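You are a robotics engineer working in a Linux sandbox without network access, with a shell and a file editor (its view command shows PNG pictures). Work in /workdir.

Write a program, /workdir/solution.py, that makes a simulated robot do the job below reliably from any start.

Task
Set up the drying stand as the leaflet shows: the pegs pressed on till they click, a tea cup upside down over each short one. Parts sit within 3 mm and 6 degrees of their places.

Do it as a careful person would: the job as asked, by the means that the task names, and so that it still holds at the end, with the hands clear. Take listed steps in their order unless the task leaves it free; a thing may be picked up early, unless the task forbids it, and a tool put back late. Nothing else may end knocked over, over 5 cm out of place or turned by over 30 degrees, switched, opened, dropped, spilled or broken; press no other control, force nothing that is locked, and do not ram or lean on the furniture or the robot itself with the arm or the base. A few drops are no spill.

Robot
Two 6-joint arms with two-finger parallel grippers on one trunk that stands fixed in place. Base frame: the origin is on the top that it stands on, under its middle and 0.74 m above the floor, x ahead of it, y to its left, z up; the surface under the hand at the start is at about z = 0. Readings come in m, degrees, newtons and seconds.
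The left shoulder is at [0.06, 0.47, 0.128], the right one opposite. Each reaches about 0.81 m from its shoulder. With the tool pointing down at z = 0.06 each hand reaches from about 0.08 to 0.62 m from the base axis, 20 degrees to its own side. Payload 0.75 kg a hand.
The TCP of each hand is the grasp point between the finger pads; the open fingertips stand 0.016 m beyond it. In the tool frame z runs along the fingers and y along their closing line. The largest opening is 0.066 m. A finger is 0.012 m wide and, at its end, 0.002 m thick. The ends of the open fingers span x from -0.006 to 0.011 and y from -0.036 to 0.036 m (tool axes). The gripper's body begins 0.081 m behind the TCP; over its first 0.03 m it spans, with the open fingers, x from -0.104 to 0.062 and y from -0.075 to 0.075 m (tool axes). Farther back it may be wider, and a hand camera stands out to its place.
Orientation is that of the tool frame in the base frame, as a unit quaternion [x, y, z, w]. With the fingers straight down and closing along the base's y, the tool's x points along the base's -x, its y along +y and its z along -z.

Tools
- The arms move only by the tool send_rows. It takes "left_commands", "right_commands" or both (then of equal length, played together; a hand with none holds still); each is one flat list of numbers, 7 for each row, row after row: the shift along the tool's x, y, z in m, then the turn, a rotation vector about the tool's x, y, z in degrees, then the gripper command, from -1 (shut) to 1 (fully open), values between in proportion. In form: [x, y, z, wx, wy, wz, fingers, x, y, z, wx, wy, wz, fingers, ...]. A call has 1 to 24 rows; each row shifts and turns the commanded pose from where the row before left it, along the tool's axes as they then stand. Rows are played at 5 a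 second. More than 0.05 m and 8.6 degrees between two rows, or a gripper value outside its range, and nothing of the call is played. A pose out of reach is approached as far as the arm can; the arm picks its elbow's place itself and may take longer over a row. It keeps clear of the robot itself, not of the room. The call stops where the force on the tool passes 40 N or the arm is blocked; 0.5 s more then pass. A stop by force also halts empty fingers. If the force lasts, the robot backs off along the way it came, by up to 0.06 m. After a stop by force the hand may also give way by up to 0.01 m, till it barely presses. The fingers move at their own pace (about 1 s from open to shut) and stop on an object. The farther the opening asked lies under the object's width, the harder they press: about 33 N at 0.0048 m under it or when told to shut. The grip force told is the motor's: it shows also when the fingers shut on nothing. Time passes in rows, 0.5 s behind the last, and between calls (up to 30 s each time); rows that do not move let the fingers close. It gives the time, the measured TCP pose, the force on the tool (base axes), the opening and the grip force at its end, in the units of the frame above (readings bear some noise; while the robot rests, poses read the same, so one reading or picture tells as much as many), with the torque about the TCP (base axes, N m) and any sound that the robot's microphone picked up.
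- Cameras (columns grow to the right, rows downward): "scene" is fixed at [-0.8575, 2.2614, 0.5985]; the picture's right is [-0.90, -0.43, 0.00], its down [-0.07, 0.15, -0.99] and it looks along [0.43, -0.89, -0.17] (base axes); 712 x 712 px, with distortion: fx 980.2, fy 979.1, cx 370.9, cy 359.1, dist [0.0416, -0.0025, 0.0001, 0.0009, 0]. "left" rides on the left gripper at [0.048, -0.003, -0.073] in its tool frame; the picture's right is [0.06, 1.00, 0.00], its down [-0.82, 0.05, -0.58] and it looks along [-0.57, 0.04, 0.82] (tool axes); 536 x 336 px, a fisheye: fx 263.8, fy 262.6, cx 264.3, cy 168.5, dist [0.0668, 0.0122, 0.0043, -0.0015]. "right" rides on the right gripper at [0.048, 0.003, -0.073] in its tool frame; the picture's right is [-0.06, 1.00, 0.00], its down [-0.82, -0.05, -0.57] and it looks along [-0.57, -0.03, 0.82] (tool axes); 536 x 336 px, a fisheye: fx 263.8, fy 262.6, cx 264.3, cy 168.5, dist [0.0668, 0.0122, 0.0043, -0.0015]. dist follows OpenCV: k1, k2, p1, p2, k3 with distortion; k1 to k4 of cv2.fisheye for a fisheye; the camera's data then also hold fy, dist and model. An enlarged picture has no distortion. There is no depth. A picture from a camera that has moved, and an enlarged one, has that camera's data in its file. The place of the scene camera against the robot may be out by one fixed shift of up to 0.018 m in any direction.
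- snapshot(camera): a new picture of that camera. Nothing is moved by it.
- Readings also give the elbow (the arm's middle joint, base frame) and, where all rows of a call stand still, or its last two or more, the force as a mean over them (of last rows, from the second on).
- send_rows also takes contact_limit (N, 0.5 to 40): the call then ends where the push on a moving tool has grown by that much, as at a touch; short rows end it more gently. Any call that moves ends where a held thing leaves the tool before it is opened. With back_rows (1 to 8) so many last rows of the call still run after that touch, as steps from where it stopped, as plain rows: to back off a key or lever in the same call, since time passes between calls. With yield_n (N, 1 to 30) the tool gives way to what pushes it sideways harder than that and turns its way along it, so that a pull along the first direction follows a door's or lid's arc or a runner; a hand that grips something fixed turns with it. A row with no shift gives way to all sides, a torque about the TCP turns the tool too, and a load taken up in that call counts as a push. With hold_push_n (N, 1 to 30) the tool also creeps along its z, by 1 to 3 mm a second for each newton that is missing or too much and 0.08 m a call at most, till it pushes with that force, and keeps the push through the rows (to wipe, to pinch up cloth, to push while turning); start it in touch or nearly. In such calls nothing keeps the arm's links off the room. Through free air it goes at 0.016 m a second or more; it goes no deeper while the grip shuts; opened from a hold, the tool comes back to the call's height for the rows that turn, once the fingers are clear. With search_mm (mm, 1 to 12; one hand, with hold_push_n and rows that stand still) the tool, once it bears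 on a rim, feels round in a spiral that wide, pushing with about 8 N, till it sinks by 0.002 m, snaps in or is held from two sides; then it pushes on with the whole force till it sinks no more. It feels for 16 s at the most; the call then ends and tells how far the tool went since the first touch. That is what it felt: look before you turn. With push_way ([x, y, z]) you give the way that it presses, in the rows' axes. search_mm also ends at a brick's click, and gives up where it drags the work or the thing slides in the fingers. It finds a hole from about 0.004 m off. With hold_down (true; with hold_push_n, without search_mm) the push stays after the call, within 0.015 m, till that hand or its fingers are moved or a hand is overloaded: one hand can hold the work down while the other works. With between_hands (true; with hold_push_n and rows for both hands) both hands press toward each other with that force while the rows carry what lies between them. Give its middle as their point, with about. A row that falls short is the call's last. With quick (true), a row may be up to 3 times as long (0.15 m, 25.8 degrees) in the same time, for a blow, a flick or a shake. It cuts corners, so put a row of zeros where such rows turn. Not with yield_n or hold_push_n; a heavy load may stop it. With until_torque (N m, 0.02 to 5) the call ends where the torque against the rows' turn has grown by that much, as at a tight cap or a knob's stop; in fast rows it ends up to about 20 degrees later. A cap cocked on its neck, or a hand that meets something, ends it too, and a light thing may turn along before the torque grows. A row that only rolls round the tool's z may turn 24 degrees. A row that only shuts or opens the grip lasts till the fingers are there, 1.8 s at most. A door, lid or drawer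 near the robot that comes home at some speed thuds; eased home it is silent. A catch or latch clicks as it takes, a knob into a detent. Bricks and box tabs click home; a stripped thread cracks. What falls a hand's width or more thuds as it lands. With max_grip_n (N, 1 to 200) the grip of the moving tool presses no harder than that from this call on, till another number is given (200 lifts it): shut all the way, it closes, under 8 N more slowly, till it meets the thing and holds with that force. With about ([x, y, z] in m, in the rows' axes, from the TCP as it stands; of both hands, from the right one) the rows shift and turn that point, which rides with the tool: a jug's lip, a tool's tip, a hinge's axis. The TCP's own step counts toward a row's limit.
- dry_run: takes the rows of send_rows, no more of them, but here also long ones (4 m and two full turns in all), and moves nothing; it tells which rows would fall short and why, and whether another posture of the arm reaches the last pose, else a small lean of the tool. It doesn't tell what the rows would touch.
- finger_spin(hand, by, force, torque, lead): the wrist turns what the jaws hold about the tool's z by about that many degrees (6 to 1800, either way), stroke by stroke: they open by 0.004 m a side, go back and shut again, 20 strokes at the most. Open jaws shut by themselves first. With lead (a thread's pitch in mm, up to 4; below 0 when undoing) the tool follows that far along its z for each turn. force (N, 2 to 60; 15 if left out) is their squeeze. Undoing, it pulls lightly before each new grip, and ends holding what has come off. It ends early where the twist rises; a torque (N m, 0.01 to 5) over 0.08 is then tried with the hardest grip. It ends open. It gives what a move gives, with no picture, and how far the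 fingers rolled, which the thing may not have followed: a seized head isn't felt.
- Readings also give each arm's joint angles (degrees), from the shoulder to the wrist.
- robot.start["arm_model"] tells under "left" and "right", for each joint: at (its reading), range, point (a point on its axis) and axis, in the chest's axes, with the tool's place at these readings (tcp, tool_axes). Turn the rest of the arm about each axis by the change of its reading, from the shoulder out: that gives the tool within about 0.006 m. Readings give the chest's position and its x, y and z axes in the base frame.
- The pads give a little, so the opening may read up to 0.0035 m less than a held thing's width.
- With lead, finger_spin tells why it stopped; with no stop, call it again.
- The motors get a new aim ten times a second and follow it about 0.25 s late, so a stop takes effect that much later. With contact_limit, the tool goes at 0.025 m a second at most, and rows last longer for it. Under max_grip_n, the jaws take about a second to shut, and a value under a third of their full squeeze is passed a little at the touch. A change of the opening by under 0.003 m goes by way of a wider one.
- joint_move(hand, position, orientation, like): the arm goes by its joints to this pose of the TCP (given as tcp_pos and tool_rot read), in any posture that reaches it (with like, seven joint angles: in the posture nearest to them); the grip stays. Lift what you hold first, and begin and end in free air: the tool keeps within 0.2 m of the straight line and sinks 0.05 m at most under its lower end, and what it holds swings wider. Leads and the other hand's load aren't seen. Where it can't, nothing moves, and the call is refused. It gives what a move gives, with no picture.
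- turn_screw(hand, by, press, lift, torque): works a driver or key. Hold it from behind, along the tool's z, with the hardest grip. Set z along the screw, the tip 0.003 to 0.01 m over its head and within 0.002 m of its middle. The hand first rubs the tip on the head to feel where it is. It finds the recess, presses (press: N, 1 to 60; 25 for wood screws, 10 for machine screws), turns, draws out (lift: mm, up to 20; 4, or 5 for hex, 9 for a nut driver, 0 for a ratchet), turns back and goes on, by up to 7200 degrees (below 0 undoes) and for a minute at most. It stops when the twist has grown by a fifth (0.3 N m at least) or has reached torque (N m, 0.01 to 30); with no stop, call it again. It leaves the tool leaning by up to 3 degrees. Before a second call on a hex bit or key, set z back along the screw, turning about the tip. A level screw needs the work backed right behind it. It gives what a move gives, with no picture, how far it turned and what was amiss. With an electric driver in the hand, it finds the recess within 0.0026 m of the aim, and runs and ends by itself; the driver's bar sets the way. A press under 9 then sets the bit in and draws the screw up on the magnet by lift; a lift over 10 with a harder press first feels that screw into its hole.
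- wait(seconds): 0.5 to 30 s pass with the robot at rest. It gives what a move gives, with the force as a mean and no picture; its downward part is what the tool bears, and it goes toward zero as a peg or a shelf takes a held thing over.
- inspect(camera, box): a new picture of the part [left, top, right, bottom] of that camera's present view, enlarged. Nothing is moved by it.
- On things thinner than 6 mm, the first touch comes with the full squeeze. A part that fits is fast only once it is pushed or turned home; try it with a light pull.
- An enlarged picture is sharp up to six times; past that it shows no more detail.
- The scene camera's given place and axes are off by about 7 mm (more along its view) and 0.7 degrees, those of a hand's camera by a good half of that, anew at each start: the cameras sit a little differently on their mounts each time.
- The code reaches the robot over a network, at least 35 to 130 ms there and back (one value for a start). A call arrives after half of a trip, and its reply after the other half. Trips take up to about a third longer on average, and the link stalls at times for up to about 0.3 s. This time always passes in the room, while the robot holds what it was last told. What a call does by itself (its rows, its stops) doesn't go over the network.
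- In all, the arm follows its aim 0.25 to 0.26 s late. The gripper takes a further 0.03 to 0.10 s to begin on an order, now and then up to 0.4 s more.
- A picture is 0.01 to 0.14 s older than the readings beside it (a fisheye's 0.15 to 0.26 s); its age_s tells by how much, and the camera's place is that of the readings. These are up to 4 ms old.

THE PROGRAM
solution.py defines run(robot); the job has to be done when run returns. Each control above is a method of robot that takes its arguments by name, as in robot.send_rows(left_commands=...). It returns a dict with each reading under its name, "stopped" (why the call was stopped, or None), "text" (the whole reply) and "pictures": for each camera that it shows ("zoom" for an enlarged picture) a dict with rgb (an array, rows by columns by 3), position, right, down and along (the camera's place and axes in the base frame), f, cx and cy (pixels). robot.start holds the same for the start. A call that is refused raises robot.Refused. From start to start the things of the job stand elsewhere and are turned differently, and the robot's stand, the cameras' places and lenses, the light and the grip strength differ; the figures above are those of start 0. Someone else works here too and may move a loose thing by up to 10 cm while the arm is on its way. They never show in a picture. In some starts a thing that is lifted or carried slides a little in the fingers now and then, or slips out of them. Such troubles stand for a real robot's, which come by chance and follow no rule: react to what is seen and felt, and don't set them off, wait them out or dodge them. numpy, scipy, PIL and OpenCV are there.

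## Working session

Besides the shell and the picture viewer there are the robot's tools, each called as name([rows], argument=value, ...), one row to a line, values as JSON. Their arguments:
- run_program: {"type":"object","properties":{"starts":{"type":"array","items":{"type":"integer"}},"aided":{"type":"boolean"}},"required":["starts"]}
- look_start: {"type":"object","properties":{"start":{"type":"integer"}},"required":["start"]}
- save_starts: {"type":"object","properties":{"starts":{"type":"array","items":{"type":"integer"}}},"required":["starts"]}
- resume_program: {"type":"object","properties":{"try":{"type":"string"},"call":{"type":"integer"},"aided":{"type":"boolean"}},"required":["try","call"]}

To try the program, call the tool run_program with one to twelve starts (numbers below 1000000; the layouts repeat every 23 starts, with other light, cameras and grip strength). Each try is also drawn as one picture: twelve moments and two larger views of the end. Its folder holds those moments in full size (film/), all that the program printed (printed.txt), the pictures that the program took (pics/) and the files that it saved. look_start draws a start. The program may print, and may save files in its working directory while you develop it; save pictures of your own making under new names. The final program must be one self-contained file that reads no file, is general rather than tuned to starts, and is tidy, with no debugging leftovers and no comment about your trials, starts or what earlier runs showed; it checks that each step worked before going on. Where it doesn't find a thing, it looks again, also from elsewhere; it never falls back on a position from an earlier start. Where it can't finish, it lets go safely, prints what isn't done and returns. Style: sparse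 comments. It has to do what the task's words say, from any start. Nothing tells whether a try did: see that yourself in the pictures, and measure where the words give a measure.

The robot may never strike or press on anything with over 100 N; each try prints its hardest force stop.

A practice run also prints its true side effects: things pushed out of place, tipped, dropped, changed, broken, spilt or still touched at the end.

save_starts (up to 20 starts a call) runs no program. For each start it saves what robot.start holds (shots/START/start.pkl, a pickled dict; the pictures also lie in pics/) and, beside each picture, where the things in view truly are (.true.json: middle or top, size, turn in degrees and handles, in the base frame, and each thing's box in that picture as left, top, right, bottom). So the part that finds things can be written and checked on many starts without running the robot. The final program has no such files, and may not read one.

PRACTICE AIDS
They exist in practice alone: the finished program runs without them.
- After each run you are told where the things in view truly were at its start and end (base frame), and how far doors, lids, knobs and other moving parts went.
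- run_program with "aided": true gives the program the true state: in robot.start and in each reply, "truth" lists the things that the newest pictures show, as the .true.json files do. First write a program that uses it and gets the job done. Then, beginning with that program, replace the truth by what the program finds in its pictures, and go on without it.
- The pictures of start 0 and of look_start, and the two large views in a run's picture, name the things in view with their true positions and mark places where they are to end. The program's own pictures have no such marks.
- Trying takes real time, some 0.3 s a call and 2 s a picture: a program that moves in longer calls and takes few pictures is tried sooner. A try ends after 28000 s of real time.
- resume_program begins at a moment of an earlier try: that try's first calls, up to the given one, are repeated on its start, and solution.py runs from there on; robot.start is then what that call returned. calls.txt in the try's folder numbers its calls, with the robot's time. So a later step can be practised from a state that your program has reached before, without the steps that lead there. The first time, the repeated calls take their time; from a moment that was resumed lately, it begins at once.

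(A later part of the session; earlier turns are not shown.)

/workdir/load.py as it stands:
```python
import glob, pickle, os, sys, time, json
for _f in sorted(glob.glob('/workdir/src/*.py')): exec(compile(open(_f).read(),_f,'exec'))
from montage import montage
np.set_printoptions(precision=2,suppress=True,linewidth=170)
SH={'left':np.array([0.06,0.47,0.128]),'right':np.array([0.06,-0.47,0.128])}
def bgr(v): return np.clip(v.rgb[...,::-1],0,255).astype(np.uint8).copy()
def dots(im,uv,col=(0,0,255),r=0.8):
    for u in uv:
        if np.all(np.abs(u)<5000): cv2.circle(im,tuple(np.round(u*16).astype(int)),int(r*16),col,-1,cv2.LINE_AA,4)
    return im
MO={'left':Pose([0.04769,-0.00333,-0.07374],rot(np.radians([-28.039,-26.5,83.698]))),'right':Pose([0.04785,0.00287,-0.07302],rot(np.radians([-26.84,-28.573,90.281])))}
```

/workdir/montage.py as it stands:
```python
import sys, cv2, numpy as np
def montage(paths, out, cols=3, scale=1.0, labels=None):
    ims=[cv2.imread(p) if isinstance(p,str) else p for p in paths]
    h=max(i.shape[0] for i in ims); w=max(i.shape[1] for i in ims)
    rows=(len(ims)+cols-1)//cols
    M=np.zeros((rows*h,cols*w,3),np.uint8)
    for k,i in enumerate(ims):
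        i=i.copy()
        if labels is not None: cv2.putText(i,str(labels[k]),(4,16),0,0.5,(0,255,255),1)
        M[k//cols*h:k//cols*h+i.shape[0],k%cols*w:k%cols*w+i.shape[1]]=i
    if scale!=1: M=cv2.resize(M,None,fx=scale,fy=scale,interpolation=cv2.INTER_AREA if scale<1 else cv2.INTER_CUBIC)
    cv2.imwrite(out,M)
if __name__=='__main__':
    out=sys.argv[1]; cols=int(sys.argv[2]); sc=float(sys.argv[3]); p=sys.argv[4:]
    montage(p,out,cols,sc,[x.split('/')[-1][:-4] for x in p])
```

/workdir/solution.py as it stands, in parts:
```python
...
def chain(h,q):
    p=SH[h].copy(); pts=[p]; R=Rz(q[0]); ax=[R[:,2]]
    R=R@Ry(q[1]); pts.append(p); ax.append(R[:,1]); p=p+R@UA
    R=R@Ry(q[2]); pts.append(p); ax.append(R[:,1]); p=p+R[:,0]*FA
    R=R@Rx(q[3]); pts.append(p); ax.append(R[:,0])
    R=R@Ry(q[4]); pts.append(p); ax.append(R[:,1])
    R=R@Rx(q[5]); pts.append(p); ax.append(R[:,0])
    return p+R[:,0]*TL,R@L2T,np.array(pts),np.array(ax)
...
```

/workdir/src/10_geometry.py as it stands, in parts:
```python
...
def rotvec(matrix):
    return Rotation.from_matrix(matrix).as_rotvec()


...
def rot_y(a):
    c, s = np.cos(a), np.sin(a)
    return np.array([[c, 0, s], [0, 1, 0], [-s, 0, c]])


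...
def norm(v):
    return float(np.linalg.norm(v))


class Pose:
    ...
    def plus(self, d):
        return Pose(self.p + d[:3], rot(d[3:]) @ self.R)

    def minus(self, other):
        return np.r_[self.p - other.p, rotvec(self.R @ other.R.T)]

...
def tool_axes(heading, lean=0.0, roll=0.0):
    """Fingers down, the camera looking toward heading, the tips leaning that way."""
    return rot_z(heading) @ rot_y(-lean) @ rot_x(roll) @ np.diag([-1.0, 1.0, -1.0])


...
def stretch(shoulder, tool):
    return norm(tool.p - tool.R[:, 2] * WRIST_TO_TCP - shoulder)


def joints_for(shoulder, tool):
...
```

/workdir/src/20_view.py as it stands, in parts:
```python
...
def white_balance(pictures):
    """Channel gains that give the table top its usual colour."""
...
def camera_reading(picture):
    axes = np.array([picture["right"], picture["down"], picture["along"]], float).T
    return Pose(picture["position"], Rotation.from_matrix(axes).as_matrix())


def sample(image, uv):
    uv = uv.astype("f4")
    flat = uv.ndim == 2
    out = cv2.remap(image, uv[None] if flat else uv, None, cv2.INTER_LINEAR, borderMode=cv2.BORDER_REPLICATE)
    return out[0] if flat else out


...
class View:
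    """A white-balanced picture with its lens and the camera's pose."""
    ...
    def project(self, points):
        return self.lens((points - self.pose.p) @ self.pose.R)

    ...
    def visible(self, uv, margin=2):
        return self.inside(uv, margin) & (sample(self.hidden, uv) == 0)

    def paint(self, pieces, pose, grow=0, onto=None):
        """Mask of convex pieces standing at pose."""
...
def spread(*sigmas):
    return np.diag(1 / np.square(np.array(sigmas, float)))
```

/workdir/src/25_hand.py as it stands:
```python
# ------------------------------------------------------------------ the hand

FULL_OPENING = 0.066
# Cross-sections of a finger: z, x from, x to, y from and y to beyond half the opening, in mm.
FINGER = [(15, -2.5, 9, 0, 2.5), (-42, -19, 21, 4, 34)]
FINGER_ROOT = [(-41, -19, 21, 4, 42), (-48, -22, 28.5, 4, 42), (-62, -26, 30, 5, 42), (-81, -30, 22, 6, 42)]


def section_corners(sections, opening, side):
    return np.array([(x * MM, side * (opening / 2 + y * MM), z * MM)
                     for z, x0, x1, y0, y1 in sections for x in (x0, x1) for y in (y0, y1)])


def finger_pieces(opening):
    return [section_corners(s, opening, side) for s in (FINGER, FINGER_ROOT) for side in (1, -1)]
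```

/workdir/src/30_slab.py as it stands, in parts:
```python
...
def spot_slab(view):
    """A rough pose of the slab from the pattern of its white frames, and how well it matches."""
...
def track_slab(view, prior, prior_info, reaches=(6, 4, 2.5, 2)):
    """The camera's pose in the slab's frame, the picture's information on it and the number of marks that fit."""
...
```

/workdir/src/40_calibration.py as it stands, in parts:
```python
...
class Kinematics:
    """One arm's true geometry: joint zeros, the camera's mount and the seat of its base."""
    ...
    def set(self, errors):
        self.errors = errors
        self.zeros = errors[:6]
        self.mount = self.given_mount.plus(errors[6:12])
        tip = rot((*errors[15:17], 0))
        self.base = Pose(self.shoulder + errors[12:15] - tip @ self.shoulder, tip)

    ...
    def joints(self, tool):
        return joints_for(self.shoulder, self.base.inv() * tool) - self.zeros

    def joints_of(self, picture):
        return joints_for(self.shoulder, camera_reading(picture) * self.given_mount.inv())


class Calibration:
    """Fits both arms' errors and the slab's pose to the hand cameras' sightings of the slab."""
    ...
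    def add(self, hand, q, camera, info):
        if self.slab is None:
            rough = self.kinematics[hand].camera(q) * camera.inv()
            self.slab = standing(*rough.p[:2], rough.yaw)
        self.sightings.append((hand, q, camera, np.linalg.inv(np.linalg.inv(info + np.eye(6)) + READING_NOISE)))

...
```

```bash
cd /workdir; cat >> src/25_hand.py <<'E'
def finger_points(opening):
    """Points over both fingers' surfaces, closer together toward the tips."""
    tip, base = np.array(FINGER, float)
    sections = [tip + (base - tip) * t for t in (0, 0.1, 0.2, 0.33, 0.47, 0.62, 0.8)] + FINGER_ROOT
    points = [(x * MM, opening / 2 + y * MM, z * MM) for z, x0, x1, y0, y1 in sections
              for x in (x0, (x0 + x1) / 2, x1) for y in (y0, (y0 + y1) / 2, y1)]
    return np.vstack([points, np.multiply(points, (1, -1, 1))])


def lattice(*axes):
    return np.stack(np.meshgrid(*axes, indexing="ij"), -1).reshape(-1, len(axes))


BODY_POINTS = np.vstack([
    lattice(np.linspace(-0.104, 0.062, 9), np.linspace(-0.075, 0.075, 8), [-0.081]),
    lattice(np.linspace(-0.104, 0.062, 5), [-0.08, -0.03, 0.03, 0.08], [-0.11, -0.14]),
    lattice([0.04, 0.065], [-0.022, 0, 0.022], [-0.062]),
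    lattice([-0.045, 0.045], [-0.04, 0.04], [-0.18, -0.22])])


E
cat > src/50_arm.py <<'E'
# ------------------------------------------------------------------- the arms

JOINT_LOW = np.array([-170, -90, -78, -80, 12, -165]) * DEG
JOINT_HIGH = np.array([170, 66, 72, 80, 120, 165]) * DEG
FRICTION = np.array([0.14, 0.15, 0.45, 0.12, 0.2, 0.15]) * DEG
TRIM_LIMIT = np.array([0.4, 1.2, 0.7, 0.4, 0.5, 0.4]) * DEG
USEFUL_REACH = 0.585


class Stopped(Exception):
    """A move that should have been free ended against something."""


def eased(count):
    return (1 - np.cos(np.linspace(0, np.pi, count + 1)[1:])) / 2


class Arm:
    """Moves one arm to true poses, allowing for its geometry's errors and its joints' friction."""

    def __init__(self, robot, hand):
        self.robot, self.hand = robot, hand
        start = robot.start
        self.shoulder = np.add(start["chest position"], start["arm_model"][hand]["point"][1])
        self.read(start)
        self.kinematics = Kinematics(self.shoulder, self.reading.inv() * camera_reading(start["pictures"][hand]))
        self.aim = self.q
        self.trim = np.zeros((2, 6))
        self.gap = FULL_OPENING

    def read(self, reply):
        self.reply = reply
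        self.reading = Pose(reply[self.hand + "_tcp_pos"], Rotation.from_quat(reply[self.hand + "_tool_rot"]).as_matrix())
        self.opening = reply[self.hand + "_grip_width"]
        self.q = joints_for(self.shoulder, self.reading)

    @property
    def tool(self):
        return self.kinematics.tool(self.q)

    def slack(self, tool):
        """How far within reach a pose lies, in m; negative where the arm can't take it."""
        q = self.kinematics.joints(tool)
        room = min((q - JOINT_LOW).min(), (JOINT_HIGH - q).min()) * 0.2
        return min(USEFUL_REACH - stretch(self.shoulder, tool), room)

    def sync(self):
        """Makes the commanded pose known again."""
        pose, q = self.reading, self.q
        try:
            self.read(self.robot.joint_move(hand=self.hand, position=pose.p.tolist(), like=self.reply[self.hand + "_joint angles"],
                                            orientation=Rotation.from_matrix(pose.R).as_quat().tolist()))
        except self.robot.Refused:
            pass
        self.aim = q

    def lag(self, q, forward):
        backward = -FRICTION
        backward[1] = -(1.15 + 4.7 * (rot_y(q[1]) @ UPPER_ARM)[0]) * DEG
        return np.where(forward, FRICTION + self.trim[0], backward + self.trim[1])

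    def send(self, aims, still=0, **options):
        """Plays commanded joint angles as rows; returns why the arm was stopped, if it was."""
        fingers = 2 * self.gap / FULL_OPENING - 1
        here, rows = chain(self.shoulder, self.aim)[0], []
        for aim in aims:
            step = chain(self.shoulder, self.aim)[0].minus(chain(self.shoulder, aim)[0])
            count = 1 + int(max(norm(step[:3]) / 0.047, norm(step[3:]) / (8.3 * DEG)))
            for t in np.linspace(0, 1, count + 1)[1:]:
                there = chain(self.shoulder, self.aim + (aim - self.aim) * t)[0]
                shift = here.inv() * there
                rows.append([*shift.p, *rotvec(shift.R) / DEG, fingers])
                here = there
            self.aim = aim
        rows += [[0] * 6 + [fingers]] * still
        for i in range(0, len(rows), 24):
            self.read(self.robot.send_rows(**{self.hand + "_commands": np.ravel(rows[i:i + 24]).tolist()}, **options))
            if self.reply["stopped"]:
                self.aim = self.q
                return self.reply["stopped"]
        return None

    def follow(self, path, still=0, learn=True, **options):
        q, aim, aims = self.q, self.aim, []
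        forward, moved = np.zeros((2, 6), bool)
        for goal in path:
            moving = np.abs(goal - q) > 0.04 * DEG
            forward = np.where(moving, goal > q, forward)
            moved |= moving
            q = np.where(moving, goal, q)
            aim = np.where(moving, goal + self.lag(goal, forward), aim)
            aims.append(aim)
        stopped = self.send(aims, still, **options)
        if learn and not stopped:
            self.trim += 0.5 * (q - self.q) * moved * np.array([forward, ~forward])
            self.trim = np.clip(self.trim, -TRIM_LIMIT, TRIM_LIMIT)
        return stopped

    def line(self, start, goal, step=0.03):
        """Joint angles along a straight line of the tool."""
        d = goal.minus(start)
        count = 1 + int(np.pi / 2 * max(norm(d[:3]) / step, norm(d[3:]) / (7 * DEG)))
        return [self.kinematics.joints(start.plus(d * t)) for t in eased(count)]

    def swing(self, start, goal):
        """Joint angles along a straight line of the joints."""
        a, b = self.kinematics.joints(start), self.kinematics.joints(goal)
        poses = [chain(self.shoulder, a + (b - a) * t)[0] for t in np.linspace(0, 1, 7)]
        steps = np.array([p.minus(o) for p, o in zip(poses, poses[1:])]).reshape(6, 2, 3)
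        rate = (np.linalg.norm(steps, axis=2) / (0.04, 8 * DEG)).max() * 6
        t = np.cumsum([0.3, 0.65] + [1] * int(rate) + [0.65, 0.35, 0.15])
        return [a + (b - a) * s for s in t / t[-1]]

    def at_height(self, tool, z):
        """That pose at another height, drawn in toward the shoulder if it must be."""
        wrist = tool.p - tool.R[:, 2] * WRIST_TO_TCP - self.shoulder + UP * (z - tool.p[2])
        most = np.sqrt(max((USEFUL_REACH + 0.005) ** 2 - wrist[2] ** 2, 0.01))
        inward = wrist[:2] * min(0, most / norm(wrist[:2]) - 1)
        return tool.moved(*inward, z - tool.p[2])


E
cat > build.py <<'E'
import glob,sys
parts=[open(f).read() for f in sorted(glob.glob('/workdir/src/*.py'))]
parts+=[open(f).read() for f in sys.argv[1:]]
open('/workdir/solution.py','w').write(''.join(parts).rstrip()+'\n')
E
cat > dev/log.py <<'E'


import pickle as _pickle, time as _time
class Recorder:
    def __init__(s, robot):
        s._r=robot; s.start=robot.start; s.Refused=robot.Refused; s._f=open('log.pkl','wb'); s._put('start',{},robot.start)
    def _put(s,name,kw,reply):
        _pickle.dump((name,kw,reply),s._f); s._f.flush()
    def __getattr__(s,name):
        def call(**kw):
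            try: r=getattr(s._r,name)(**kw)
            except s.Refused as e:
                s._put(name,kw,str(e)); print('REFUSED',name,e); raise
            s._put(name,kw,r); return r
        return call
_run=run
def run(robot):
    t=_time.time()
    try: _run(Recorder(robot))
    finally: print('real %.0f s, cpu %.0f s'%(_time.time()-t,_time.process_time()))
E
cat > dev/e4.py <<'E'
LOOKS = {
    "right": [(0.34, -0.42, 0.16, 80, 30, 0), (0.46, -0.35, 0.27, 60, 30, -15), (0.37, -0.2, 0.19, 140, -20, 15),
              (0.4, -0.18, 0.18, 160, 30, 0), (0.33, -0.01, 0.26, 90, 30, 0), (0.23, 0.01, 0.16, 10, 30, 15),
              (0.25, -0.13, 0.17, -20, 30, 15), (0.29, -0.07, 0.19, -50, -20, -15), (0.24, -0.12, 0.19, -70, -20, 0),
              (0.3, -0.32, 0.26, -60, 30, 0), (0.41, -0.28, 0.24, -90, -10, 0), (0.28, -0.46, 0.3, -100, -20, 0),
              (0.31, -0.59, 0.28, 0, -20, 0), (0.46, -0.53, 0.28, 90, -20, 0)],
    "left": [(0.31, 0.24, 0.26, 30, -10, 0), (0.27, 0.11, 0.26, 30, -20, 0), (0.22, 0.09, 0.23, 0, 30, 0),
             (0.19, 0.01, 0.23, -10, -10, -15), (0.38, 0.12, 0.24, -70, 30, 15), (0.41, 0.08, 0.25, -80, 30, -15),
             (0.37, 0.11, 0.24, -160, 30, 15), (0.33, 0.09, 0.22, 170, -20, -15), (0.21, 0.38, 0.28, -110, -20, 0),
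             (0.49, 0.42, 0.25, -90, 0, 0)]}
PARK={'left':Pose((0.3,0.47,0.28),tool_axes(0)),'right':Pose((0.3,-0.5,0.26),tool_axes(0))}
def run(robot):
    arms={h:Arm(robot,h) for h in HANDS}
    def go(a,T):
        s=a.tool; z=max(s.p[2],T.p[2])
        for k in range(8):
            s1,T1=a.at_height(s,z),a.at_height(T,z); mid=a.swing(s1,T1)
            low=min(a.kinematics.tool(q).p[2] for q in mid)
            if low>=max(s.p[2],T.p[2])-0.015: break
            z+=0.02
        path=(a.line(s,s1) if z>s.p[2]+0.01 else [])+mid+(a.line(T1,T) if z>T.p[2]+0.001 else [])
        st=a.follow(path,still=2)
        print(a.hand,a.reply['time_s'],st,np.round(a.tool.minus(T)*([1e3]*3+[57.3]*3),1),np.round((a.aim-a.q)/DEG,2))
    for a in arms.values():
        q=a.q; a.sync(); print(a.reply['time_s'],np.round((a.q-q)/DEG,2))
    a=arms['left']; go(a,a.at_height(a.tool,max(0.28,a.tool.p[2]))); go(a,PARK['left'])
    for h in ('right','left'):
        a=arms[h]
        for x,y,z,hd,le,ro in LOOKS[h]:
            go(a,Pose((x,y,z),tool_axes(hd*DEG,le*DEG,ro*DEG))); robot.snapshot(camera=h)
        go(a,PARK[h])
    print('\n'*60)
E
python build.py dev/e4.py dev/log.py; python -c "
exec(open('solution.py').read())
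SH={'left':np.array([0.06,0.47,0.128]),'right':np.array([0.06,-0.47,0.128])}
for h in LOOKS:
  for x,y,z,hd,le,ro in LOOKS[h]: print(h,np.round(joints_for(SH[h],Pose((x,y,z),tool_axes(hd*DEG,le*DEG,ro*DEG)))/DEG))
print(joints_for(SH['left'],Pose([0.3959, 0.4696, 0.2048],tool_axes(0)))/DEG)
"
```

```text
right [ -10.  -14.   34.   31.   73. -100.]
right [ 11.  -9.   8.  13.  60. -48.]
right [ 50.  20. -16. -20. 102. -89.]
right [  31.   31.  -30.   24.  108. -126.]
right [ 53.  19. -26.  18.  74. -38.]
right [ 78.  14.   1. -27.  52.  77.]
right [ 76.  -2.  20. -35.  63. 106.]
right [ 51.  28. -29.  22. 102. 101.]
right [ 55.  -1.  11.  18.  69. 120.]
right [ 51. -11.  11. -28. 100. 109.]
right [ 24.   5.  -7.   9.  89. 114.]
right [-15. -26.  14.  20. 103.  89.]
right [-21.  -3.  -4.  -8. 116. -23.]
right [  1.   9. -19. -20. 100. -92.]
left [-37.  -1.  -4.  -9.  99. -68.]
left [-50.  13. -21. -20. 101. -84.]
left [-81.   5.  -1.  30.  82. -84.]
left [-67.  18. -23. -16.  87. -59.]
left [-49.   1.   2.   5.  53.  15.]
left [-37.  25. -34. -31.  87.  46.]
left [-36.  24. -29. -33.  98. 116.]
left [-65.  21. -24.  25.  94. 124.]
left [-51. -30.  20.  18. 109.  64.]
left [ -7.  15. -25.   0.  99.  83.]
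[-6.82295355e-02 -4.25522789e+00  9.43640176e+00  0.00000000e+00
  8.48188261e+01 -6.82295355e-02]
```

run_program(starts=[0,2])

```text
start 0: the program ran to its end; ended at 118 s after 56 calls; force stops 0; side effects: none; picture: runs/008_start0/film.png
truly, at the start (base frame, m): 
truly, at the end (base frame, m): 
04  0.14  0.01 -0.05]
left 4.5 None [ 0.5  0.3 -4.8  0.8  0.5  0.1] [-0.07 -2.5   0.15  0.01 -0.01  0.05]
left 9.1 None [-1.1 -1.3 -1.4 -0.1  0.3  0.2] [ 0.35 -1.07  0.01  0.16 -0.28  0.61]
right 15.5 None [-1.5 -1.1 -4.7 -0.1  0.4  0. ] [ 0.03 -0.15 -0.16  0.25  0.18  0.24]
right 19.7 None [-1.3 -1.1 -3.3 -0.3  0.8 -0. ] [ 0.21 -0.18 -0.58  0.05 -0.55  0.09]
right 25.9 None [-1.   0.6 -1.6 -0.   0.4 -0. ] [ 0.14 -0.25  0.09 -0.09 -0.33  0.08]
right 29.6 None [ 0.6  0.  -1.2 -0.4 -0.2  0.1] [-0.17 -0.34  0.29  0.35 -0.31 -0.02]
right 34.4 None [ 0.4  0.7 -6.  -0.6  0.4  0.1] [ 0.15 -2.43  0.1   0.16 -0.38  0.18]
right 39.2 None [-0.4 -0.8 -1.1  0.   0.5  0.2] [ 0.37 -0.12 -0.11 -0.61 -0.08  0.73]
right 42.1 None [-1.4  1.  -1.1  0.3  0.2 -0.3] [-0.3  -1.8   0.01 -0.34  0.3  -0.12]
right 46.3 None [ 0.9 -1.9 -1.8 -0.8  0.2 -0.2] [-0.1  -0.44 -0.44  0.36 -0.2  -0.25]
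right 48.9 None [-0.2 -0.9  1.2 -0.  -0.3  0.2] [ 0.19 -1.48 -0.06 -0.01 -0.25  0.24]
right 53.5 None [-0.  -0.  -0.5  0.2  0.2 -0.1] [ 0.01 -1.36 -0.02 -0.05 -0.16  0.24]
right 57.2 None [ 1.4 -1.  -0.3 -0.3 -0.2  0.1] [-0.01 -1.89  0.14  0.38 -0.19  0.03]
right 61.2 None [ 1.7  0.7  0.5 -0.3  0.1 -0. ] [-0.6  -1.34  0.44  0.53  0.13 -0.57]
right 66.3 None [-0.2  0.5  0.2  0.1  0.  -0.5] [-0.23 -1.79  0.31  0.12 -0.36 -0.21]
right 70.5 None [ 1.4  0.4 -1.5  0.   0.1  0.1] [ 0.2  -0.6  -0.41 -0.21 -0.15 -0.32]
right 74.9 None [-0.9 -0.8 -1.3  0.1  0.2  0.1] [ 0.01 -1.3   0.02  0.16 -0.21  0.39]
left 78.3 None [ 1.2  0.4 -1.5  0.1  0.1 -0.4] [-0.28 -1.86  0.17  0.06 -0.24 -0.12]
left 80.9 None [ 0.6  0.5 -3.9  0.7  0.1  0.1] [-0.16 -0.15 -0.71 -0.48  0.06 -0.01]
left 85.4 None [-1.8 -1.4  0.7 -0.1  0.3 -0.5] [-0.07 -0.01  0.42  0.48 -0.21 -0.54]
left 88.4 None [ 0.6  1.3 -2.3  0.3  0.1  0.2] [ 0.13  0.11 -1.3  -0.33  0.42  0.08]
left 92.6 None [ 0.7  1.1 -3.2  0.5  0.2  0.3] [ 0.14 -2.04  0.15  0.01 -0.36  0.36]
left 95.9 None [ 1.   0.3 -2.2  0.3  0.2  0. ] [ 0.1  -0.25 -0.8  -0.4   0.11  0.28]
left 99.9 None [-0.3  0.8 -0.7  0.4 -0.1 -0. ] [ 0.2  -2.32  0.06 -0.22 -0.31  0.3 ]
left 104.5 None [-2.2 -2.5 -1.4 -0.3  0.3 -0.1] [ 0.08 -2.49  0.26  0.09 -0.18 -0.09]
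left 109.2 None [ 1.  -0.9  0.  -0.1 -0.  -0.3] [ 0.09 -1.3   0.3  -0.11  0.42 -0.49]
left 113.4 None [ 0.1 -1.1  1.  -0.2 -0.  -0.2] [ 0.2  -2.41  0.55  0.04 -0.45  0.21]
left 118.1 None [ 0.9 -1.9 -0.5  0.  -0.1  0.3] [ 0.62 -1.55  0.37 -0.05 -0.12  0.45]





























































real 129 s, cpu 2 s

start 2: the program ran to its end; ended at 117 s after 54 calls; force stops 0; side effects: none; picture: runs/008_start2/film.png
truly, at the start (base frame, m): 
truly, at the end (base frame, m): 
09 -0.02  0.03  0.04 -0.  ]
left 4.6 None [ 0.7 -0.6 -5.3  0.6  0.3  0. ] [-0.04 -2.41 -0.09  0.02  0.41 -0.04]
left 9.2 None [ 0.9  0.1 -0.8  0.2  0.5  0.1] [ 0.3  -1.49  0.38 -0.12 -0.42  0.39]
right 14.4 None [-1.2 -0.7 -2.5 -0.1  0.6 -0. ] [-0.07 -0.12  0.26  0.33 -0.29 -0.21]
right 18.5 None [-0.7 -1.3 -3.7 -0.2  0.7 -0.2] [ 0.26 -0.21 -0.65  0.02 -0.58  0.02]
right 23.9 None [-2.1  0.6 -4.8 -0.1  0.6  0.2] [ 0.08 -0.22 -0.36 -0.15  0.01  0.02]
right 27.6 None [ 0.1 -0.6 -1.7 -0.3 -0.2  0.3] [-0.2  -0.21 -0.16  0.39 -0.09  0.08]
right 32.5 None [-0.5  1.  -4.  -0.3  0.3  0.2] [ 0.05 -2.24 -0.19  0.1  -0.14  0.13]
right 37.5 None [-2.  -0.1 -2.8 -0.   0.4 -0.1] [-0.01 -0.28 -0.42 -0.19  0.06 -0.13]
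right 40.4 None [-1.1  2.2 -0.   0.1  0.5  0.3] [-0.13 -1.74  0.13 -0.67  0.32  0.55]
right 44.6 None [-0.7 -1.4 -3.1 -0.7  0.   0. ] [-0.26 -0.26 -1.07  0.44  0.31 -0.1 ]
right 47.3 None [ 0.6 -1.7 -0.9 -0.4 -0.5  0.2] [-0.04 -1.55 -0.26  0.3  -0.01  0.26]
right 52.0 None [-0.6  0.3  1.3  0.2  0.1 -0.2] [-0.16 -1.36  0.18 -0.01 -0.35  0.2 ]
right 55.6 None [-0.9 -1.2  2.  -0.  -0.1 -0.1] [-0.1  -1.45  0.03  0.18 -0.43 -0.12]
right 59.7 None [ 0.4 -0.6 -1.1 -0.2  0.3 -0. ] [-0.24 -1.05  0.01  0.42  0.28 -0.15]
right 64.6 None [ 0.3 -0.8 -1.2  0.1  0.   0.1] [-0.04 -1.63 -0.08  0.24 -0.14  0.46]
right 68.8 None [-0.1 -0.7 -0.7  0.  -0.1 -0.1] [ 0.12 -0.16 -1.05 -0.07  0.01 -0.25]
right 73.6 None [-0.3  0.5  0.   0.1  0.1 -0.2] [-0.14 -1.12 -0.02  0.16 -0.23  0.08]
left 77.2 None [ 0.4  0.2 -0.3 -0.  -0.   0.1] [-0.22 -1.77  0.21  0.01 -0.2   0.32]
left 79.9 None [-0.1 -0.  -4.4  0.8  0.1 -0. ] [ 0.01 -0.22 -0.71 -0.52  0.28  0.  ]
left 84.3 None [-1.2  0.7 -2.   0.2  0.5  0.1] [-0.11 -0.07  0.05  0.43 -0.32 -0.1 ]
left 87.4 None [ 0.6  0.7 -3.2  0.6  0.2 -0.1] [ 0.11 -0.41 -0.61 -0.29 -0.01  0.14]
left 91.7 None [-0.1  0.2 -2.7  0.6  0.4 -0.1] [ 0.15 -2.21  0.34  0.27 -0.81  0.01]
left 94.9 None [ 0.1  0.2 -2.   0.4  0.2  0.2] [ 0.21 -0.33 -0.72 -0.54  0.16  0.38]
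left 98.8 None [ 0.9  0.2 -0.7 -0.  -0.3  0.2] [ 0.11 -2.37 -0.09  0.07 -0.08  0.17]
left 103.5 None [-1.1 -0.8 -1.1  0.   0.5  0. ] [-0.12 -2.65  0.38  0.04 -0.6  -0.21]
left 108.1 None [-0.5 -0.5  1.   0.  -0.1 -0.3] [ 0.45 -1.27  0.39 -0.26 -0.05 -0.18]
left 112.4 None [0.  1.5 1.  0.  0.2 0.2] [ 0.1  -2.51  0.69 -0.21 -0.87  0.17]
left 117.1 None [-0.4 -0.5 -0.2 -0.2 -0.1 -0. ] [ 0.13 -1.39  0.34  0.01 -0.54 -0.19]





























































real 129 s, cpu 2 s
```

```bash
cd /workdir; python - <<'E'
s=open('dev/log.py').read()
s=s[:s.index('_run=run')]+'''_run=run
def run(robot):
    import sys, contextlib, traceback
    t=_time.time()
    with open('trace.txt','w',buffering=1) as f, contextlib.redirect_stdout(f):
        try: _run(Recorder(robot))
        except BaseException: traceback.print_exc(file=f); raise
    print(''.join(l for l in open('trace.txt') if not l.startswith(' '))[-700:].strip())
    print('real %.0f s, cpu %.0f s'%(_time.time()-t,_time.process_time()))
'''
open('dev/log.py','w').write(s)
s=open('dev/e4.py').read().replace("print(a.hand,","print(' ',a.hand,").replace("print(a.reply","print(' ',a.reply").replace("    print('\\n'*60)\n","")
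open('dev/e4.py','w').write(s)
E
python build.py dev/e4.py dev/log.py; head -3 runs/008_start0/printed.txt
```

```text
0.8 [-0.04  0.39 -0.16  0.05  0.13 -0.02]
1.6 [-0.09  0.03  0.04  0.14  0.01 -0.05]
left 4.5 None [ 0.5  0.3 -4.8  0.8  0.5  0.1] [-0.07 -2.5   0.15  0.01 -0.01  0.05]
```

run_program(starts=[1,3,4,5,6,7,8,9,10,11,12])

```text
start 1: the program ran to its end; ended at 115 s after 55 calls; force stops 0; side effects: none; picture: runs/009_start1/film.png
truly, at the start (base frame, m): stone slab middle [0.387, -0.123, 0.016], turned -89.0 degrees; small tea cup middle [0.332, -0.367, 0.03], turned 104.0 degrees; saucer hoop middle [0.406, 0.25, 0.038], turned -92.0 degrees; small tea cup middle [0.277, -0.48, 0.03], turned 100.0 degrees; saucer hoop middle [0.331, 0.108, 0.038], turned -70.0 degrees; small tea cup middle [0.49, -0.359, 0.03], turned 73.0 degrees; saucer hoop middle [0.575, 0.157, 0.038], turned -110.0 degrees; small tea cup middle [0.446, -0.438, 0.03], turned 87.0 degrees; saucer hoop middle [0.43, 0.073, 0.038], turned -105.0 degrees; spoon holder middle [0.308, -0.579, 0.035], turned -42.0 degrees; teal divider middle [0.25, 0.166, 0.05], turned -54.0 degrees; short peg middle [0.178, 0.008, 0.024], turned -89.0 degrees; short peg middle [0.237, -0.203, 0.024], turned 98.0 degrees; short peg middle [0.12, -0.168, 0.024], turned 40.0 degrees; short peg middle [0.222, 0.078, 0.024], turned 51.0 degrees; tall flask peg middle [0.081, -0.325, 0.055], turned -109.0 degrees
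truly, at the end (base frame, m): stone slab middle [0.387, -0.123, 0.016], turned -89.0 degrees; small tea cup middle [0.332, -0.367, 0.03], turned 104.0 degrees; saucer hoop middle [0.406, 0.25, 0.038], turned -92.0 degrees; small tea cup middle [0.277, -0.48, 0.03], turned 100.0 degrees; saucer hoop middle [0.331, 0.108, 0.038], turned -70.0 degrees; small tea cup middle [0.49, -0.359, 0.03], turned 73.0 degrees; saucer hoop middle [0.575, 0.157, 0.038], turned -110.0 degrees; small tea cup middle [0.446, -0.438, 0.03], turned 87.0 degrees; saucer hoop middle [0.43, 0.073, 0.038], turned -105.0 degrees; spoon holder middle [0.308, -0.579, 0.035], turned -42.0 degrees; teal divider middle [0.25, 0.166, 0.05], turned -54.0 degrees; short peg middle [0.178, 0.008, 0.024], turned -89.0 degrees; short peg middle [0.237, -0.203, 0.024], turned 98.0 degrees; short peg middle [0.12, -0.168, 0.024], turned 40.0 degrees; short peg middle [0.222, 0.078, 0.024], turned 51.0 degrees; tall flask peg middle [0.081, -0.325, 0.055], turned -109.0 degrees

real 177 s, cpu 2 s

start 3: the program ran to its end; ended at 119 s after 56 calls; force stops 0; side effects: none; picture: runs/009_start3/film.png
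truly, at the start (base frame, m): 
truly, at the end (base frame, m): 

real 186 s, cpu 2 s

start 4: the program ran to its end; ended at 117 s after 55 calls; force stops 0; side effects: none; picture: runs/009_start4/film.png
truly, at the start (base frame, m): 
truly, at the end (base frame, m): 

real 197 s, cpu 2 s

start 5: the program ran to its end; ended at 114 s after 55 calls; force stops 0; side effects: none; picture: runs/009_start5/film.png
truly, at the start (base frame, m): 
truly, at the end (base frame, m): 

real 182 s, cpu 2 s

start 6: the program ran to its end; ended at 120 s after 55 calls; force stops 0; side effects: none; picture: runs/009_start6/film.png
truly, at the start (base frame, m): 
truly, at the end (base frame, m): 

real 183 s, cpu 3 s

start 7: the program ran to its end; ended at 117 s after 55 calls; force stops 0; side effects: none; picture: runs/009_start7/film.png
truly, at the start (base frame, m): stone slab middle [0.4, -0.179, 0.016], turned -88.0 degrees; small tea cup middle [0.339, -0.389, 0.03], turned 76.0 degrees; saucer hoop middle [0.345, 0.144, 0.038], turned -125.0 degrees; small tea cup middle [0.326, -0.494, 0.03], turned 76.0 degrees; saucer hoop middle [0.347, 0.075, 0.038], turned -86.0 degrees; small tea cup middle [0.448, -0.415, 0.03], turned 82.0 degrees; saucer hoop middle [0.555, 0.14, 0.038], turned -65.0 degrees; small tea cup middle [0.463, -0.509, 0.03], turned 107.0 degrees; saucer hoop middle [0.451, 0.059, 0.038], turned -103.0 degrees; spoon holder middle [0.214, -0.484, 0.035], turned -95.0 degrees; teal divider middle [0.256, 0.031, 0.05], turned -61.0 degrees; short peg middle [0.276, 0.181, 0.024], turned 6.0 degrees; short peg middle [0.207, -0.37, 0.024], turned 160.0 degrees;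 short peg middle [0.239, -0.267, 0.024], turned -120.0 degrees; short peg middle [0.25, -0.132, 0.024], turned 26.0 degrees; tall flask peg middle [0.126, 0.023, 0.055], turned -5.0 degrees
truly, at the end (base frame, m): stone slab middle [0.4, -0.179, 0.016], turned -88.0 degrees; small tea cup middle [0.339, -0.389, 0.03], turned 76.0 degrees; saucer hoop middle [0.345, 0.144, 0.038], turned -125.0 degrees; small tea cup middle [0.326, -0.494, 0.03], turned 76.0 degrees; saucer hoop middle [0.347, 0.075, 0.038], turned -86.0 degrees; small tea cup middle [0.448, -0.415, 0.03], turned 82.0 degrees; saucer hoop middle [0.555, 0.14, 0.038], turned -65.0 degrees; small tea cup middle [0.463, -0.509, 0.03], turned 107.0 degrees; saucer hoop middle [0.451, 0.059, 0.038], turned -103.0 degrees; spoon holder middle [0.214, -0.484, 0.035], turned -95.0 degrees; teal divider middle [0.256, 0.031, 0.05], turned -61.0 degrees; short peg middle [0.276, 0.181, 0.024], turned 6.0 degrees; short peg middle [0.207, -0.37, 0.024], turned 160.0 degrees; short peg middle [0.239, -0.267, 0.024], turned -120.0 degrees; short peg middle [0.25, -0.132, 0.024], turned 26.0 degrees; tall flask peg middle [0.126, 0.023, 0.055], turned -5.0 degrees

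real 181 s, cpu 2 s

start 8: the program ran to its end; ended at 120 s after 56 calls; force stops 0; side effects: none; picture: runs/009_start8/film.png
truly, at the start (base frame, m): 
truly, at the end (base frame, m): 

real 174 s, cpu 2 s

start 9: the program ran to its end; ended at 119 s after 55 calls; force stops 0; side effects: none; picture: runs/009_start9/film.png
truly, at the start (base frame, m): stone slab middle [0.372, -0.108, 0.016], turned -89.0 degrees; small tea cup middle [0.347, -0.32, 0.03], turned 91.0 degrees; saucer hoop middle [0.265, 0.182, 0.038], turned -54.0 degrees; small tea cup middle [0.337, -0.413, 0.03], turned 81.0 degrees; saucer hoop middle [0.331, 0.083, 0.038], turned -99.0 degrees; small tea cup middle [0.549, -0.303, 0.03], turned 126.0 degrees; saucer hoop middle [0.439, 0.266, 0.038], turned -94.0 degrees; small tea cup middle [0.462, -0.351, 0.03], turned 108.0 degrees; saucer hoop middle [0.449, 0.212, 0.038], turned -91.0 degrees; spoon holder middle [0.523, -0.517, 0.035], turned -115.0 degrees; teal divider middle [0.189, 0.07, 0.05], turned -124.0 degrees; short peg middle [0.433, 0.143, 0.024], turned -103.0 degrees; short peg middle [0.054, -0.124, 0.024], turned -159.0 degrees; short peg middle [0.155, -0.261, 0.024], turned -63.0 degrees; short peg middle [0.173, -0.344, 0.024], turned -147.0 degrees; tall flask peg middle [0.23, -0.507, 0.055], turned -110.0 degrees
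truly, at the end (base frame, m): stone slab middle [0.372, -0.108, 0.016], turned -89.0 degrees; small tea cup middle [0.347, -0.32, 0.03], turned 91.0 degrees; saucer hoop middle [0.265, 0.182, 0.038], turned -54.0 degrees; small tea cup middle [0.337, -0.413, 0.03], turned 81.0 degrees; saucer hoop middle [0.331, 0.083, 0.038], turned -99.0 degrees; small tea cup middle [0.549, -0.303, 0.03], turned 126.0 degrees; saucer hoop middle [0.439, 0.266, 0.038], turned -94.0 degrees; small tea cup middle [0.462, -0.351, 0.03], turned 108.0 degrees; saucer hoop middle [0.449, 0.212, 0.038], turned -91.0 degrees; spoon holder middle [0.523, -0.517, 0.035], turned -115.0 degrees; teal divider middle [0.189, 0.07, 0.05], turned -124.0 degrees; short peg middle [0.433, 0.143, 0.024], turned -103.0 degrees; short peg middle [0.155, -0.261, 0.024], turned -63.0 degrees; short peg middle [0.173, -0.344, 0.024], turned -147.0 degrees; tall flask peg middle [0.23, -0.507, 0.055], turned -110.0 degrees; clear housing middle [0.338, 0.445, 0.049], turned 90.0 degrees

real 194 s, cpu 2 s

start 10: the program ran to its end; ended at 113 s after 54 calls; force stops 0; side effects: none; picture: runs/009_start10/film.png
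truly, at the start (base frame, m): 
truly, at the end (base frame, m): 

real 166 s, cpu 2 s

start 11: the program ran to its end; ended at 114 s after 54 calls; force stops 0; side effects: none; picture: runs/009_start11/film.png
truly, at the start (base frame, m): 
truly, at the end (base frame, m): 

real 186 s, cpu 2 s

start 12: the program ran to its end; ended at 118 s after 55 calls; force stops 0; side effects: none; picture: runs/009_start12/film.png
truly, at the start (base frame, m): stone slab middle [0.363, -0.082, 0.016], turned -91.0 degrees; small tea cup middle [0.31, -0.322, 0.03], turned 104.0 degrees; saucer hoop middle [0.26, 0.212, 0.038], turned -123.0 degrees; small tea cup middle [0.303, -0.423, 0.03], turned 70.0 degrees; saucer hoop middle [0.354, 0.219, 0.038], turned -111.0 degrees; small tea cup middle [0.425, -0.301, 0.03], turned 99.0 degrees; saucer hoop middle [0.584, 0.212, 0.038], turned -128.0 degrees; small tea cup middle [0.391, -0.429, 0.03], turned 70.0 degrees; saucer hoop middle [0.495, 0.174, 0.038], turned -90.0 degrees; spoon holder middle [0.17, -0.294, 0.035], turned 107.0 degrees; teal divider middle [0.179, 0.125, 0.05], turned -56.0 degrees; short peg middle [0.283, 0.299, 0.024], turned 112.0 degrees; short peg middle [0.446, 0.12, 0.024], turned -13.0 degrees; short peg middle [0.109, -0.045, 0.024], turned 157.0 degrees; short peg middle [0.184, -0.001, 0.024], turned 155.0 degrees; tall flask peg middle [0.117, -0.161, 0.055], turned 165.0 degrees
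truly, at the end (base frame, m): stone slab middle [0.363, -0.082, 0.016], turned -91.0 degrees; small tea cup middle [0.31, -0.322, 0.03], turned 104.0 degrees; saucer hoop middle [0.26, 0.212, 0.038], turned -123.0 degrees; small tea cup middle [0.303, -0.423, 0.03], turned 70.0 degrees; saucer hoop middle [0.354, 0.219, 0.038], turned -111.0 degrees; small tea cup middle [0.425, -0.301, 0.03], turned 99.0 degrees; saucer hoop middle [0.584, 0.212, 0.038], turned -128.0 degrees; small tea cup middle [0.391, -0.429, 0.03], turned 70.0 degrees; saucer hoop middle [0.495, 0.174, 0.038], turned -90.0 degrees; spoon holder middle [0.17, -0.294, 0.035], turned 107.0 degrees; teal divider middle [0.179, 0.125, 0.05], turned -56.0 degrees; short peg middle [0.283, 0.299, 0.024], turned 112.0 degrees; short peg middle [0.446, 0.12, 0.024], turned -13.0 degrees; short peg middle [0.109, -0.045, 0.024], turned 157.0 degrees; short peg middle [0.184, -0.001, 0.024], turned 155.0 degrees; tall flask peg middle [0.117, -0.161, 0.055], turned 165.0 degrees

real 169 s, cpu 2 s
```

run_program(starts=[13,14,15,16,17,18,19,20,21,22])

```text
start 13: the program ran to its end; ended at 116 s after 54 calls; force stops 0; side effects: none; picture: runs/010_start13/film.png
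truly, at the start (base frame, m): 
truly, at the end (base frame, m): 

real 198 s, cpu 2 s

start 14: the program ran to its end; ended at 118 s after 56 calls; force stops 0; side effects: none; picture: runs/010_start14/film.png
truly, at the start (base frame, m): 
truly, at the end (base frame, m): 

real 203 s, cpu 1 s

start 15: the program ran to its end; ended at 118 s after 56 calls; force stops 0; side effects: none; picture: runs/010_start15/film.png
truly, at the start (base frame, m): 
truly, at the end (base frame, m): 

real 198 s, cpu 2 s

start 16: the program ran to its end; ended at 113 s after 54 calls; force stops 0; side effects: none; picture: runs/010_start16/film.png
truly, at the start (base frame, m): 
truly, at the end (base frame, m): 

real 198 s, cpu 2 s

start 17: the program ran to its end; ended at 120 s after 55 calls; force stops 0; side effects: none; picture: runs/010_start17/film.png
truly, at the start (base frame, m): 
truly, at the end (base frame, m): 

real 200 s, cpu 1 s

start 18: the program ran to its end; ended at 112 s after 54 calls; force stops 0; side effects: none; picture: runs/010_start18/film.png
truly, at the start (base frame, m): 
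truly, at the end (base frame, m): 

real 187 s, cpu 2 s

start 19: the program ran to its end; ended at 116 s after 54 calls; force stops 0; side effects: none; picture: runs/010_start19/film.png
truly, at the start (base frame, m): 
truly, at the end (base frame, m): 

real 202 s, cpu 1 s

start 20: the program ran to its end; ended at 115 s after 55 calls; force stops 0; side effects: none; picture: runs/010_start20/film.png
truly, at the start (base frame, m): 
truly, at the end (base frame, m): 

real 204 s, cpu 1 s

start 21: the program ran to its end; ended at 116 s after 54 calls; force stops 0; side effects: none; picture: runs/010_start21/film.png
truly, at the start (base frame, m): 
truly, at the end (base frame, m): 

real 190 s, cpu 1 s

start 22: the program ran to its end; ended at 120 s after 56 calls; force stops 0; side effects: none; picture: runs/010_start22/film.png
truly, at the start (base frame, m): 
truly, at the end (base frame, m): 

real 193 s, cpu 2 s
```

```bash
cd /workdir; cat >> src/40_calibration.py <<'E'
class Shot:
    """A hand camera's picture with the arm's joint angles and the opening at that moment."""

    def __init__(self, hand, kinematics, picture, opening):
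        self.hand, self.kinematics, self.picture, self.opening = hand, kinematics, picture, opening
        self.q = kinematics.joints_of(picture)

    def view(self, gains):
        view = View(self.picture, gains[self.hand], self.kinematics.camera(self.q))
        view.tool = self.kinematics.tool(self.q)
        view.hidden = view.paint(finger_pieces(self.opening), view.tool, 2 + int(view.focal[0] / 200))
        return view


def calibrate(shots, kinematics, gains):
    """Sets the arms' errors; returns the slab's pose and how many pictures of each hand agree with it."""
    rough = Calibration(kinematics)
    for shot in shots:
        view = shot.view(gains)
        camera, score = spot_slab(view)
        if score > 35:
            camera, info, marks = track_slab(view, camera, spread(*[0.03] * 3, *[0.1] * 3))
            if marks > 90:
                rough.add(shot.hand, shot.q, camera, info)
    if not rough.sightings:
        return None, dict.fromkeys(HANDS, 0)
    rough.solve()
    for _ in range(2):
        fine = Calibration(kinematics)
        for shot in shots:
            view = shot.view(gains)
            camera, info, marks = track_slab(view, rough.slab.inv() * view.pose, spread(*[0.01] * 3, *[0.03] * 3), (4, 2.5, 2))
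            if marks > 70:
                fine.add(shot.hand, shot.q, camera, info)
        if not fine.sightings:
            return None, dict.fromkeys(HANDS, 0)
        misfit = fine.solve()
        rough = fine
    return fine.slab, {hand: sum(s[0] == hand and m < 60 for s, m in zip(fine.sightings, misfit)) for hand in HANDS}


E
cat >> load.py <<'E'
def readlog(path):
    out=[]
    with open(path if path.endswith('.pkl') else path+'/log.pkl','rb') as f:
        while True:
            try: out.append(pickle.load(f))
            except (EOFError,pickle.UnpicklingError): return out
class Stub:
    def __init__(s,start): s.start=start
def survey_dir(st): return sorted(glob.glob(f'/workdir/runs/00[89]_start{st}')+glob.glob(f'/workdir/runs/010_start{st}'))[0]
def load_survey(st,cal=True):
    L=readlog(survey_dir(st)); arms={h:Arm(Stub(L[0][2]),h) for h in HANDS}; K={h:arms[h].kinematics for h in HANDS}
    shots=[Shot(kw['camera'],K[kw['camera']],r['pictures'][kw['camera']],0.066) for n,kw,r in L if n=='snapshot']
    gains={h:white_balance([s.picture for s in shots if s.hand==h]) for h in HANDS}
    slab=None
    if cal:
        c=pickle.load(open(f'/workdir/tmp/cal{st}.pkl','rb')); slab=Pose(*c['slab'])
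        for h in HANDS: K[h].set(c[h])
    return arms,K,shots,gains,slab,L
E
cat > t13.py <<'E'
exec(open('load.py').read())
cv2.setNumThreads(1)
_s=Calibration.solve
def solve(self):
    global chi; chi=_s(self); return chi
Calibration.solve=solve
for st in map(int,sys.argv[1:]):
    t=time.time(); arms,K,shots,gains,_,L=load_survey(st,False)
    slab,n=calibrate(shots,K,gains)
    print(st,slab.p[:2]*1e3,round(slab.yaw/DEG,1),{h:int(v) for h,v in n.items()},np.percentile(chi,[50,100]),'%.0fs'%(time.time()-t),*[K[h].errors[:6]/DEG for h in HANDS],flush=True)
    pickle.dump({h:K[h].errors for h in HANDS}|{'slab':(slab.p,slab.R)},open(f'tmp/cal{st}.pkl','wb'))
E
export OMP_NUM_THREADS=1 OPENBLAS_NUM_THREADS=1; python t13.py $(seq 0 2 22) > tmp/o1 2>&1 & python t13.py $(seq 1 2 22) > tmp/o2 2>&1; wait; sort -n tmp/o1 tmp/o2
```

```text
0 [ 376.93 -151.23] 3.5 {'left': 8, 'right': 10} [2.85 8.43] 22s [-0.69 -0.26 -0.32  0.58 -1.35 -1.66] [-0.32 -0.26 -0.05 -0.12  0.38 -1.32]
1 [ 389.11 -117.98] 1.6 {'left': 8, 'right': 8} [3.14 8.37] 24s [ 1.34 -0.29 -0.33 -1.27  2.49 -2.36] [ 1.15 -0.18 -0.2  -0.3  -2.11 -0.41]
2 [ 395.21 -111.73] 3.3 {'left': 8, 'right': 9} [ 4.18 18.31] 23s [-0.12  0.42 -0.11  0.64  0.06 -0.58] [-0.61  0.18  0.05  2.43 -0.61 -1.21]
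3 [389.19 -92.15] 5.4 {'left': 8, 'right': 8} [ 3.74 12.31] 23s [ 0.3   0.46 -0.27  0.73  1.6  -1.02] [ 0.87  0.46 -0.05 -1.02 -1.45 -5.25]
4 [ 351.23 -153.13] -1.1 {'left': 8, 'right': 10} [3.71 8.95] 22s [ 1.03 -0.18  0.13 -4.71 -1.49  1.22] [-0.35 -0.06  0.2  -0.44  0.53 -3.55]
5 [ 356.44 -172.11] 2.2 {'left': 6, 'right': 10} [ 2.76 10.42] 21s [-0.73  0.31  0.01  4.39 -0.18 -1.93] [ 0.3   0.34 -0.07  0.94 -2.9   1.87]
6 [373.77 -31.89] 4.1 {'left': 9, 'right': 9} [ 3.67 14.  ] 22s [ 1.1   0.4  -0.07 -1.79  2.05 -0.15] [ 2.69 -0.17 -0.02 -6.37 -0.32  2.95]
7 [ 397.51 -179.03] 1.2 {'left': 7, 'right': 11} [3.19 6.88] 21s [-1.26  0.17 -0.3   2.88 -0.41 -0.59] [-1.9   0.33  0.25  4.15  1.09 -2.5 ]
8 [390.   -70.62] -0.8 {'left': 9, 'right': 8} [ 4.29 29.9 ] 13s [-0.12  0.4  -0.1   3.44  1.54  4.84] [ 2.31  0.23 -0.52 -4.07 -2.45 -3.66]
9 [ 371.54 -107.3 ] 1.6 {'left': 8, 'right': 8} [3.32 8.27] 12s [ 1.71  0.56  0.35 -3.69  1.19 -2.07] [ 0.96  0.24  0.32 -1.12 -1.51  3.31]
10 [ 384.53 -121.7 ] -3.8 {'left': 8, 'right': 8} [ 3.16 21.03] 11s [-1.28  0.11  0.17  3.5  -0.31 -0.97] [ 1.07 -0.06  0.22 -3.22  0.06  1.14]
11 [ 387.73 -205.75] 3.3 {'left': 8, 'right': 10} [3.29 7.6 ] 11s [-1.2   0.41 -0.39  3.5   1.87  0.01] [ 0.25 -0.05  0.04 -1.25  1.77 -1.68]
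12 [361.99 -85.19] -1.8 {'left': 9, 'right': 8} [ 3.01 10.93] 11s [-0.74  0.52 -0.07  0.79 -1.23 -3.07] [ 0.51  0.16 -0.33 -3.04  1.75 -0.17]
13 [ 384.82 -197.18] 2.3 {'left': 8, 'right': 10} [3.63 9.96] 11s [ 1.45  0.11  0.02 -1.91  1.34  1.52] [ 2.4  -0.18 -0.3  -4.64 -2.64 -2.82]
14 [ 351.89 -229.15] -9.1 {'left': 3, 'right': 10} [ 10.19 886.63] 11s [ 0.66 -1.77  2.12 -3.14 -0.61  0.26] [ 0.73 -0.26 -0.16  0.54 -0.55 -4.74]
15 [364.8  -64.15] 3.1 {'left': 9, 'right': 8} [ 3.01 10.46] 11s [-0.64  0.45 -0.89  2.08  0.71 -2.75] [-0.23  0.    0.31  1.02 -1.16  2.19]
16 [ 347.63 -134.95] 4.4 {'left': 8, 'right': 9} [ 3.31 15.87] 11s [ 1.45  0.19 -0.26 -2.14  0.21  1.17] [ 0.81 -0.18 -0.04  0.25 -3.44 -3.17]
17 [392.46 -85.54] 1.7 {'left': 9, 'right': 8} [ 3.3  11.13] 11s [-0.75  0.12 -0.1   2.42 -2.15  3.69] [ 0.28  0.13 -0.48 -0.25 -1.66  0.15]
18 [363.42 -79.68] 0.5 {'left': 8, 'right': 8} [ 4.96 11.34] 11s [-0.56  0.32 -0.29  2.87  1.07 -0.68] [ 1.09 -0.35  0.33 -2.1  -1.62  0.7 ]
19 [361.99 -81.  ] 6.1 {'left': 8, 'right': 8} [ 3.55 13.87] 11s [-0.04  0.19  0.45 -0.78 -1.7  -1.14] [-0.52 -0.44  0.2   0.64  0.08  3.24]
20 [ 350.99 -166.08] 4.0 {'left': 8, 'right': 9} [ 3.01 10.18] 11s [ 1.05  0.36 -0.38 -2.04  0.35  2.32] [ 0.57  0.29 -0.24 -0.48 -1.75  1.02]
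21 [ 404.35 -141.58] -0.3 {'left': 9, 'right': 8} [1.61 7.3 ] 10s [ 0.33  0.12 -0.39 -1.33  0.35  0.65] [ 0.17  0.2  -0.16 -0.95  0.76  0.6 ]
22 [ 390.65 -115.97] -0.7 {'left': 9, 'right': 9} [2.82 9.5 ] 11s [ 0.1   0.09  0.47 -0.72 -2.23  3.18] [ 0.01 -0.18  0.31 -0.34 -1.34  5.18]
```

```bash
cd /workdir; cat > t14.py <<'E'
exec(open('load.py').read())
ims=[]
xs,ys=np.arange(0.68,-0.04,-0.0025),np.arange(0.62,-0.72,-0.0025)
G=np.stack(np.broadcast_arrays(xs[:,None],ys[None],0.02),-1)
for st in range(23):
    arms,K,shots,gains,slab,L=load_survey(st)
    best=np.full(G.shape[:2],9.); im=np.zeros(G.shape,'f4')
    for s in shots:
        v=s.view(gains); uv=v.project(G); d=np.linalg.norm((G-v.pose.p)[...,:2],axis=-1)/v.pose.p[2]; d[~v.visible(uv)]=9
        k=d<best; im[k]=sample(v.rgb,uv)[k]; best=np.minimum(best,d)
    ims.append(np.clip(im[...,::-1]*1.4,0,255).astype(np.uint8))
montage(ims[:12],'tmp/a.png',3,1.15,list(range(12))); montage(ims[12:],'tmp/b.png',3,1.15,list(range(12,23)))
E
python t14.py
```

```text
(no output)
```

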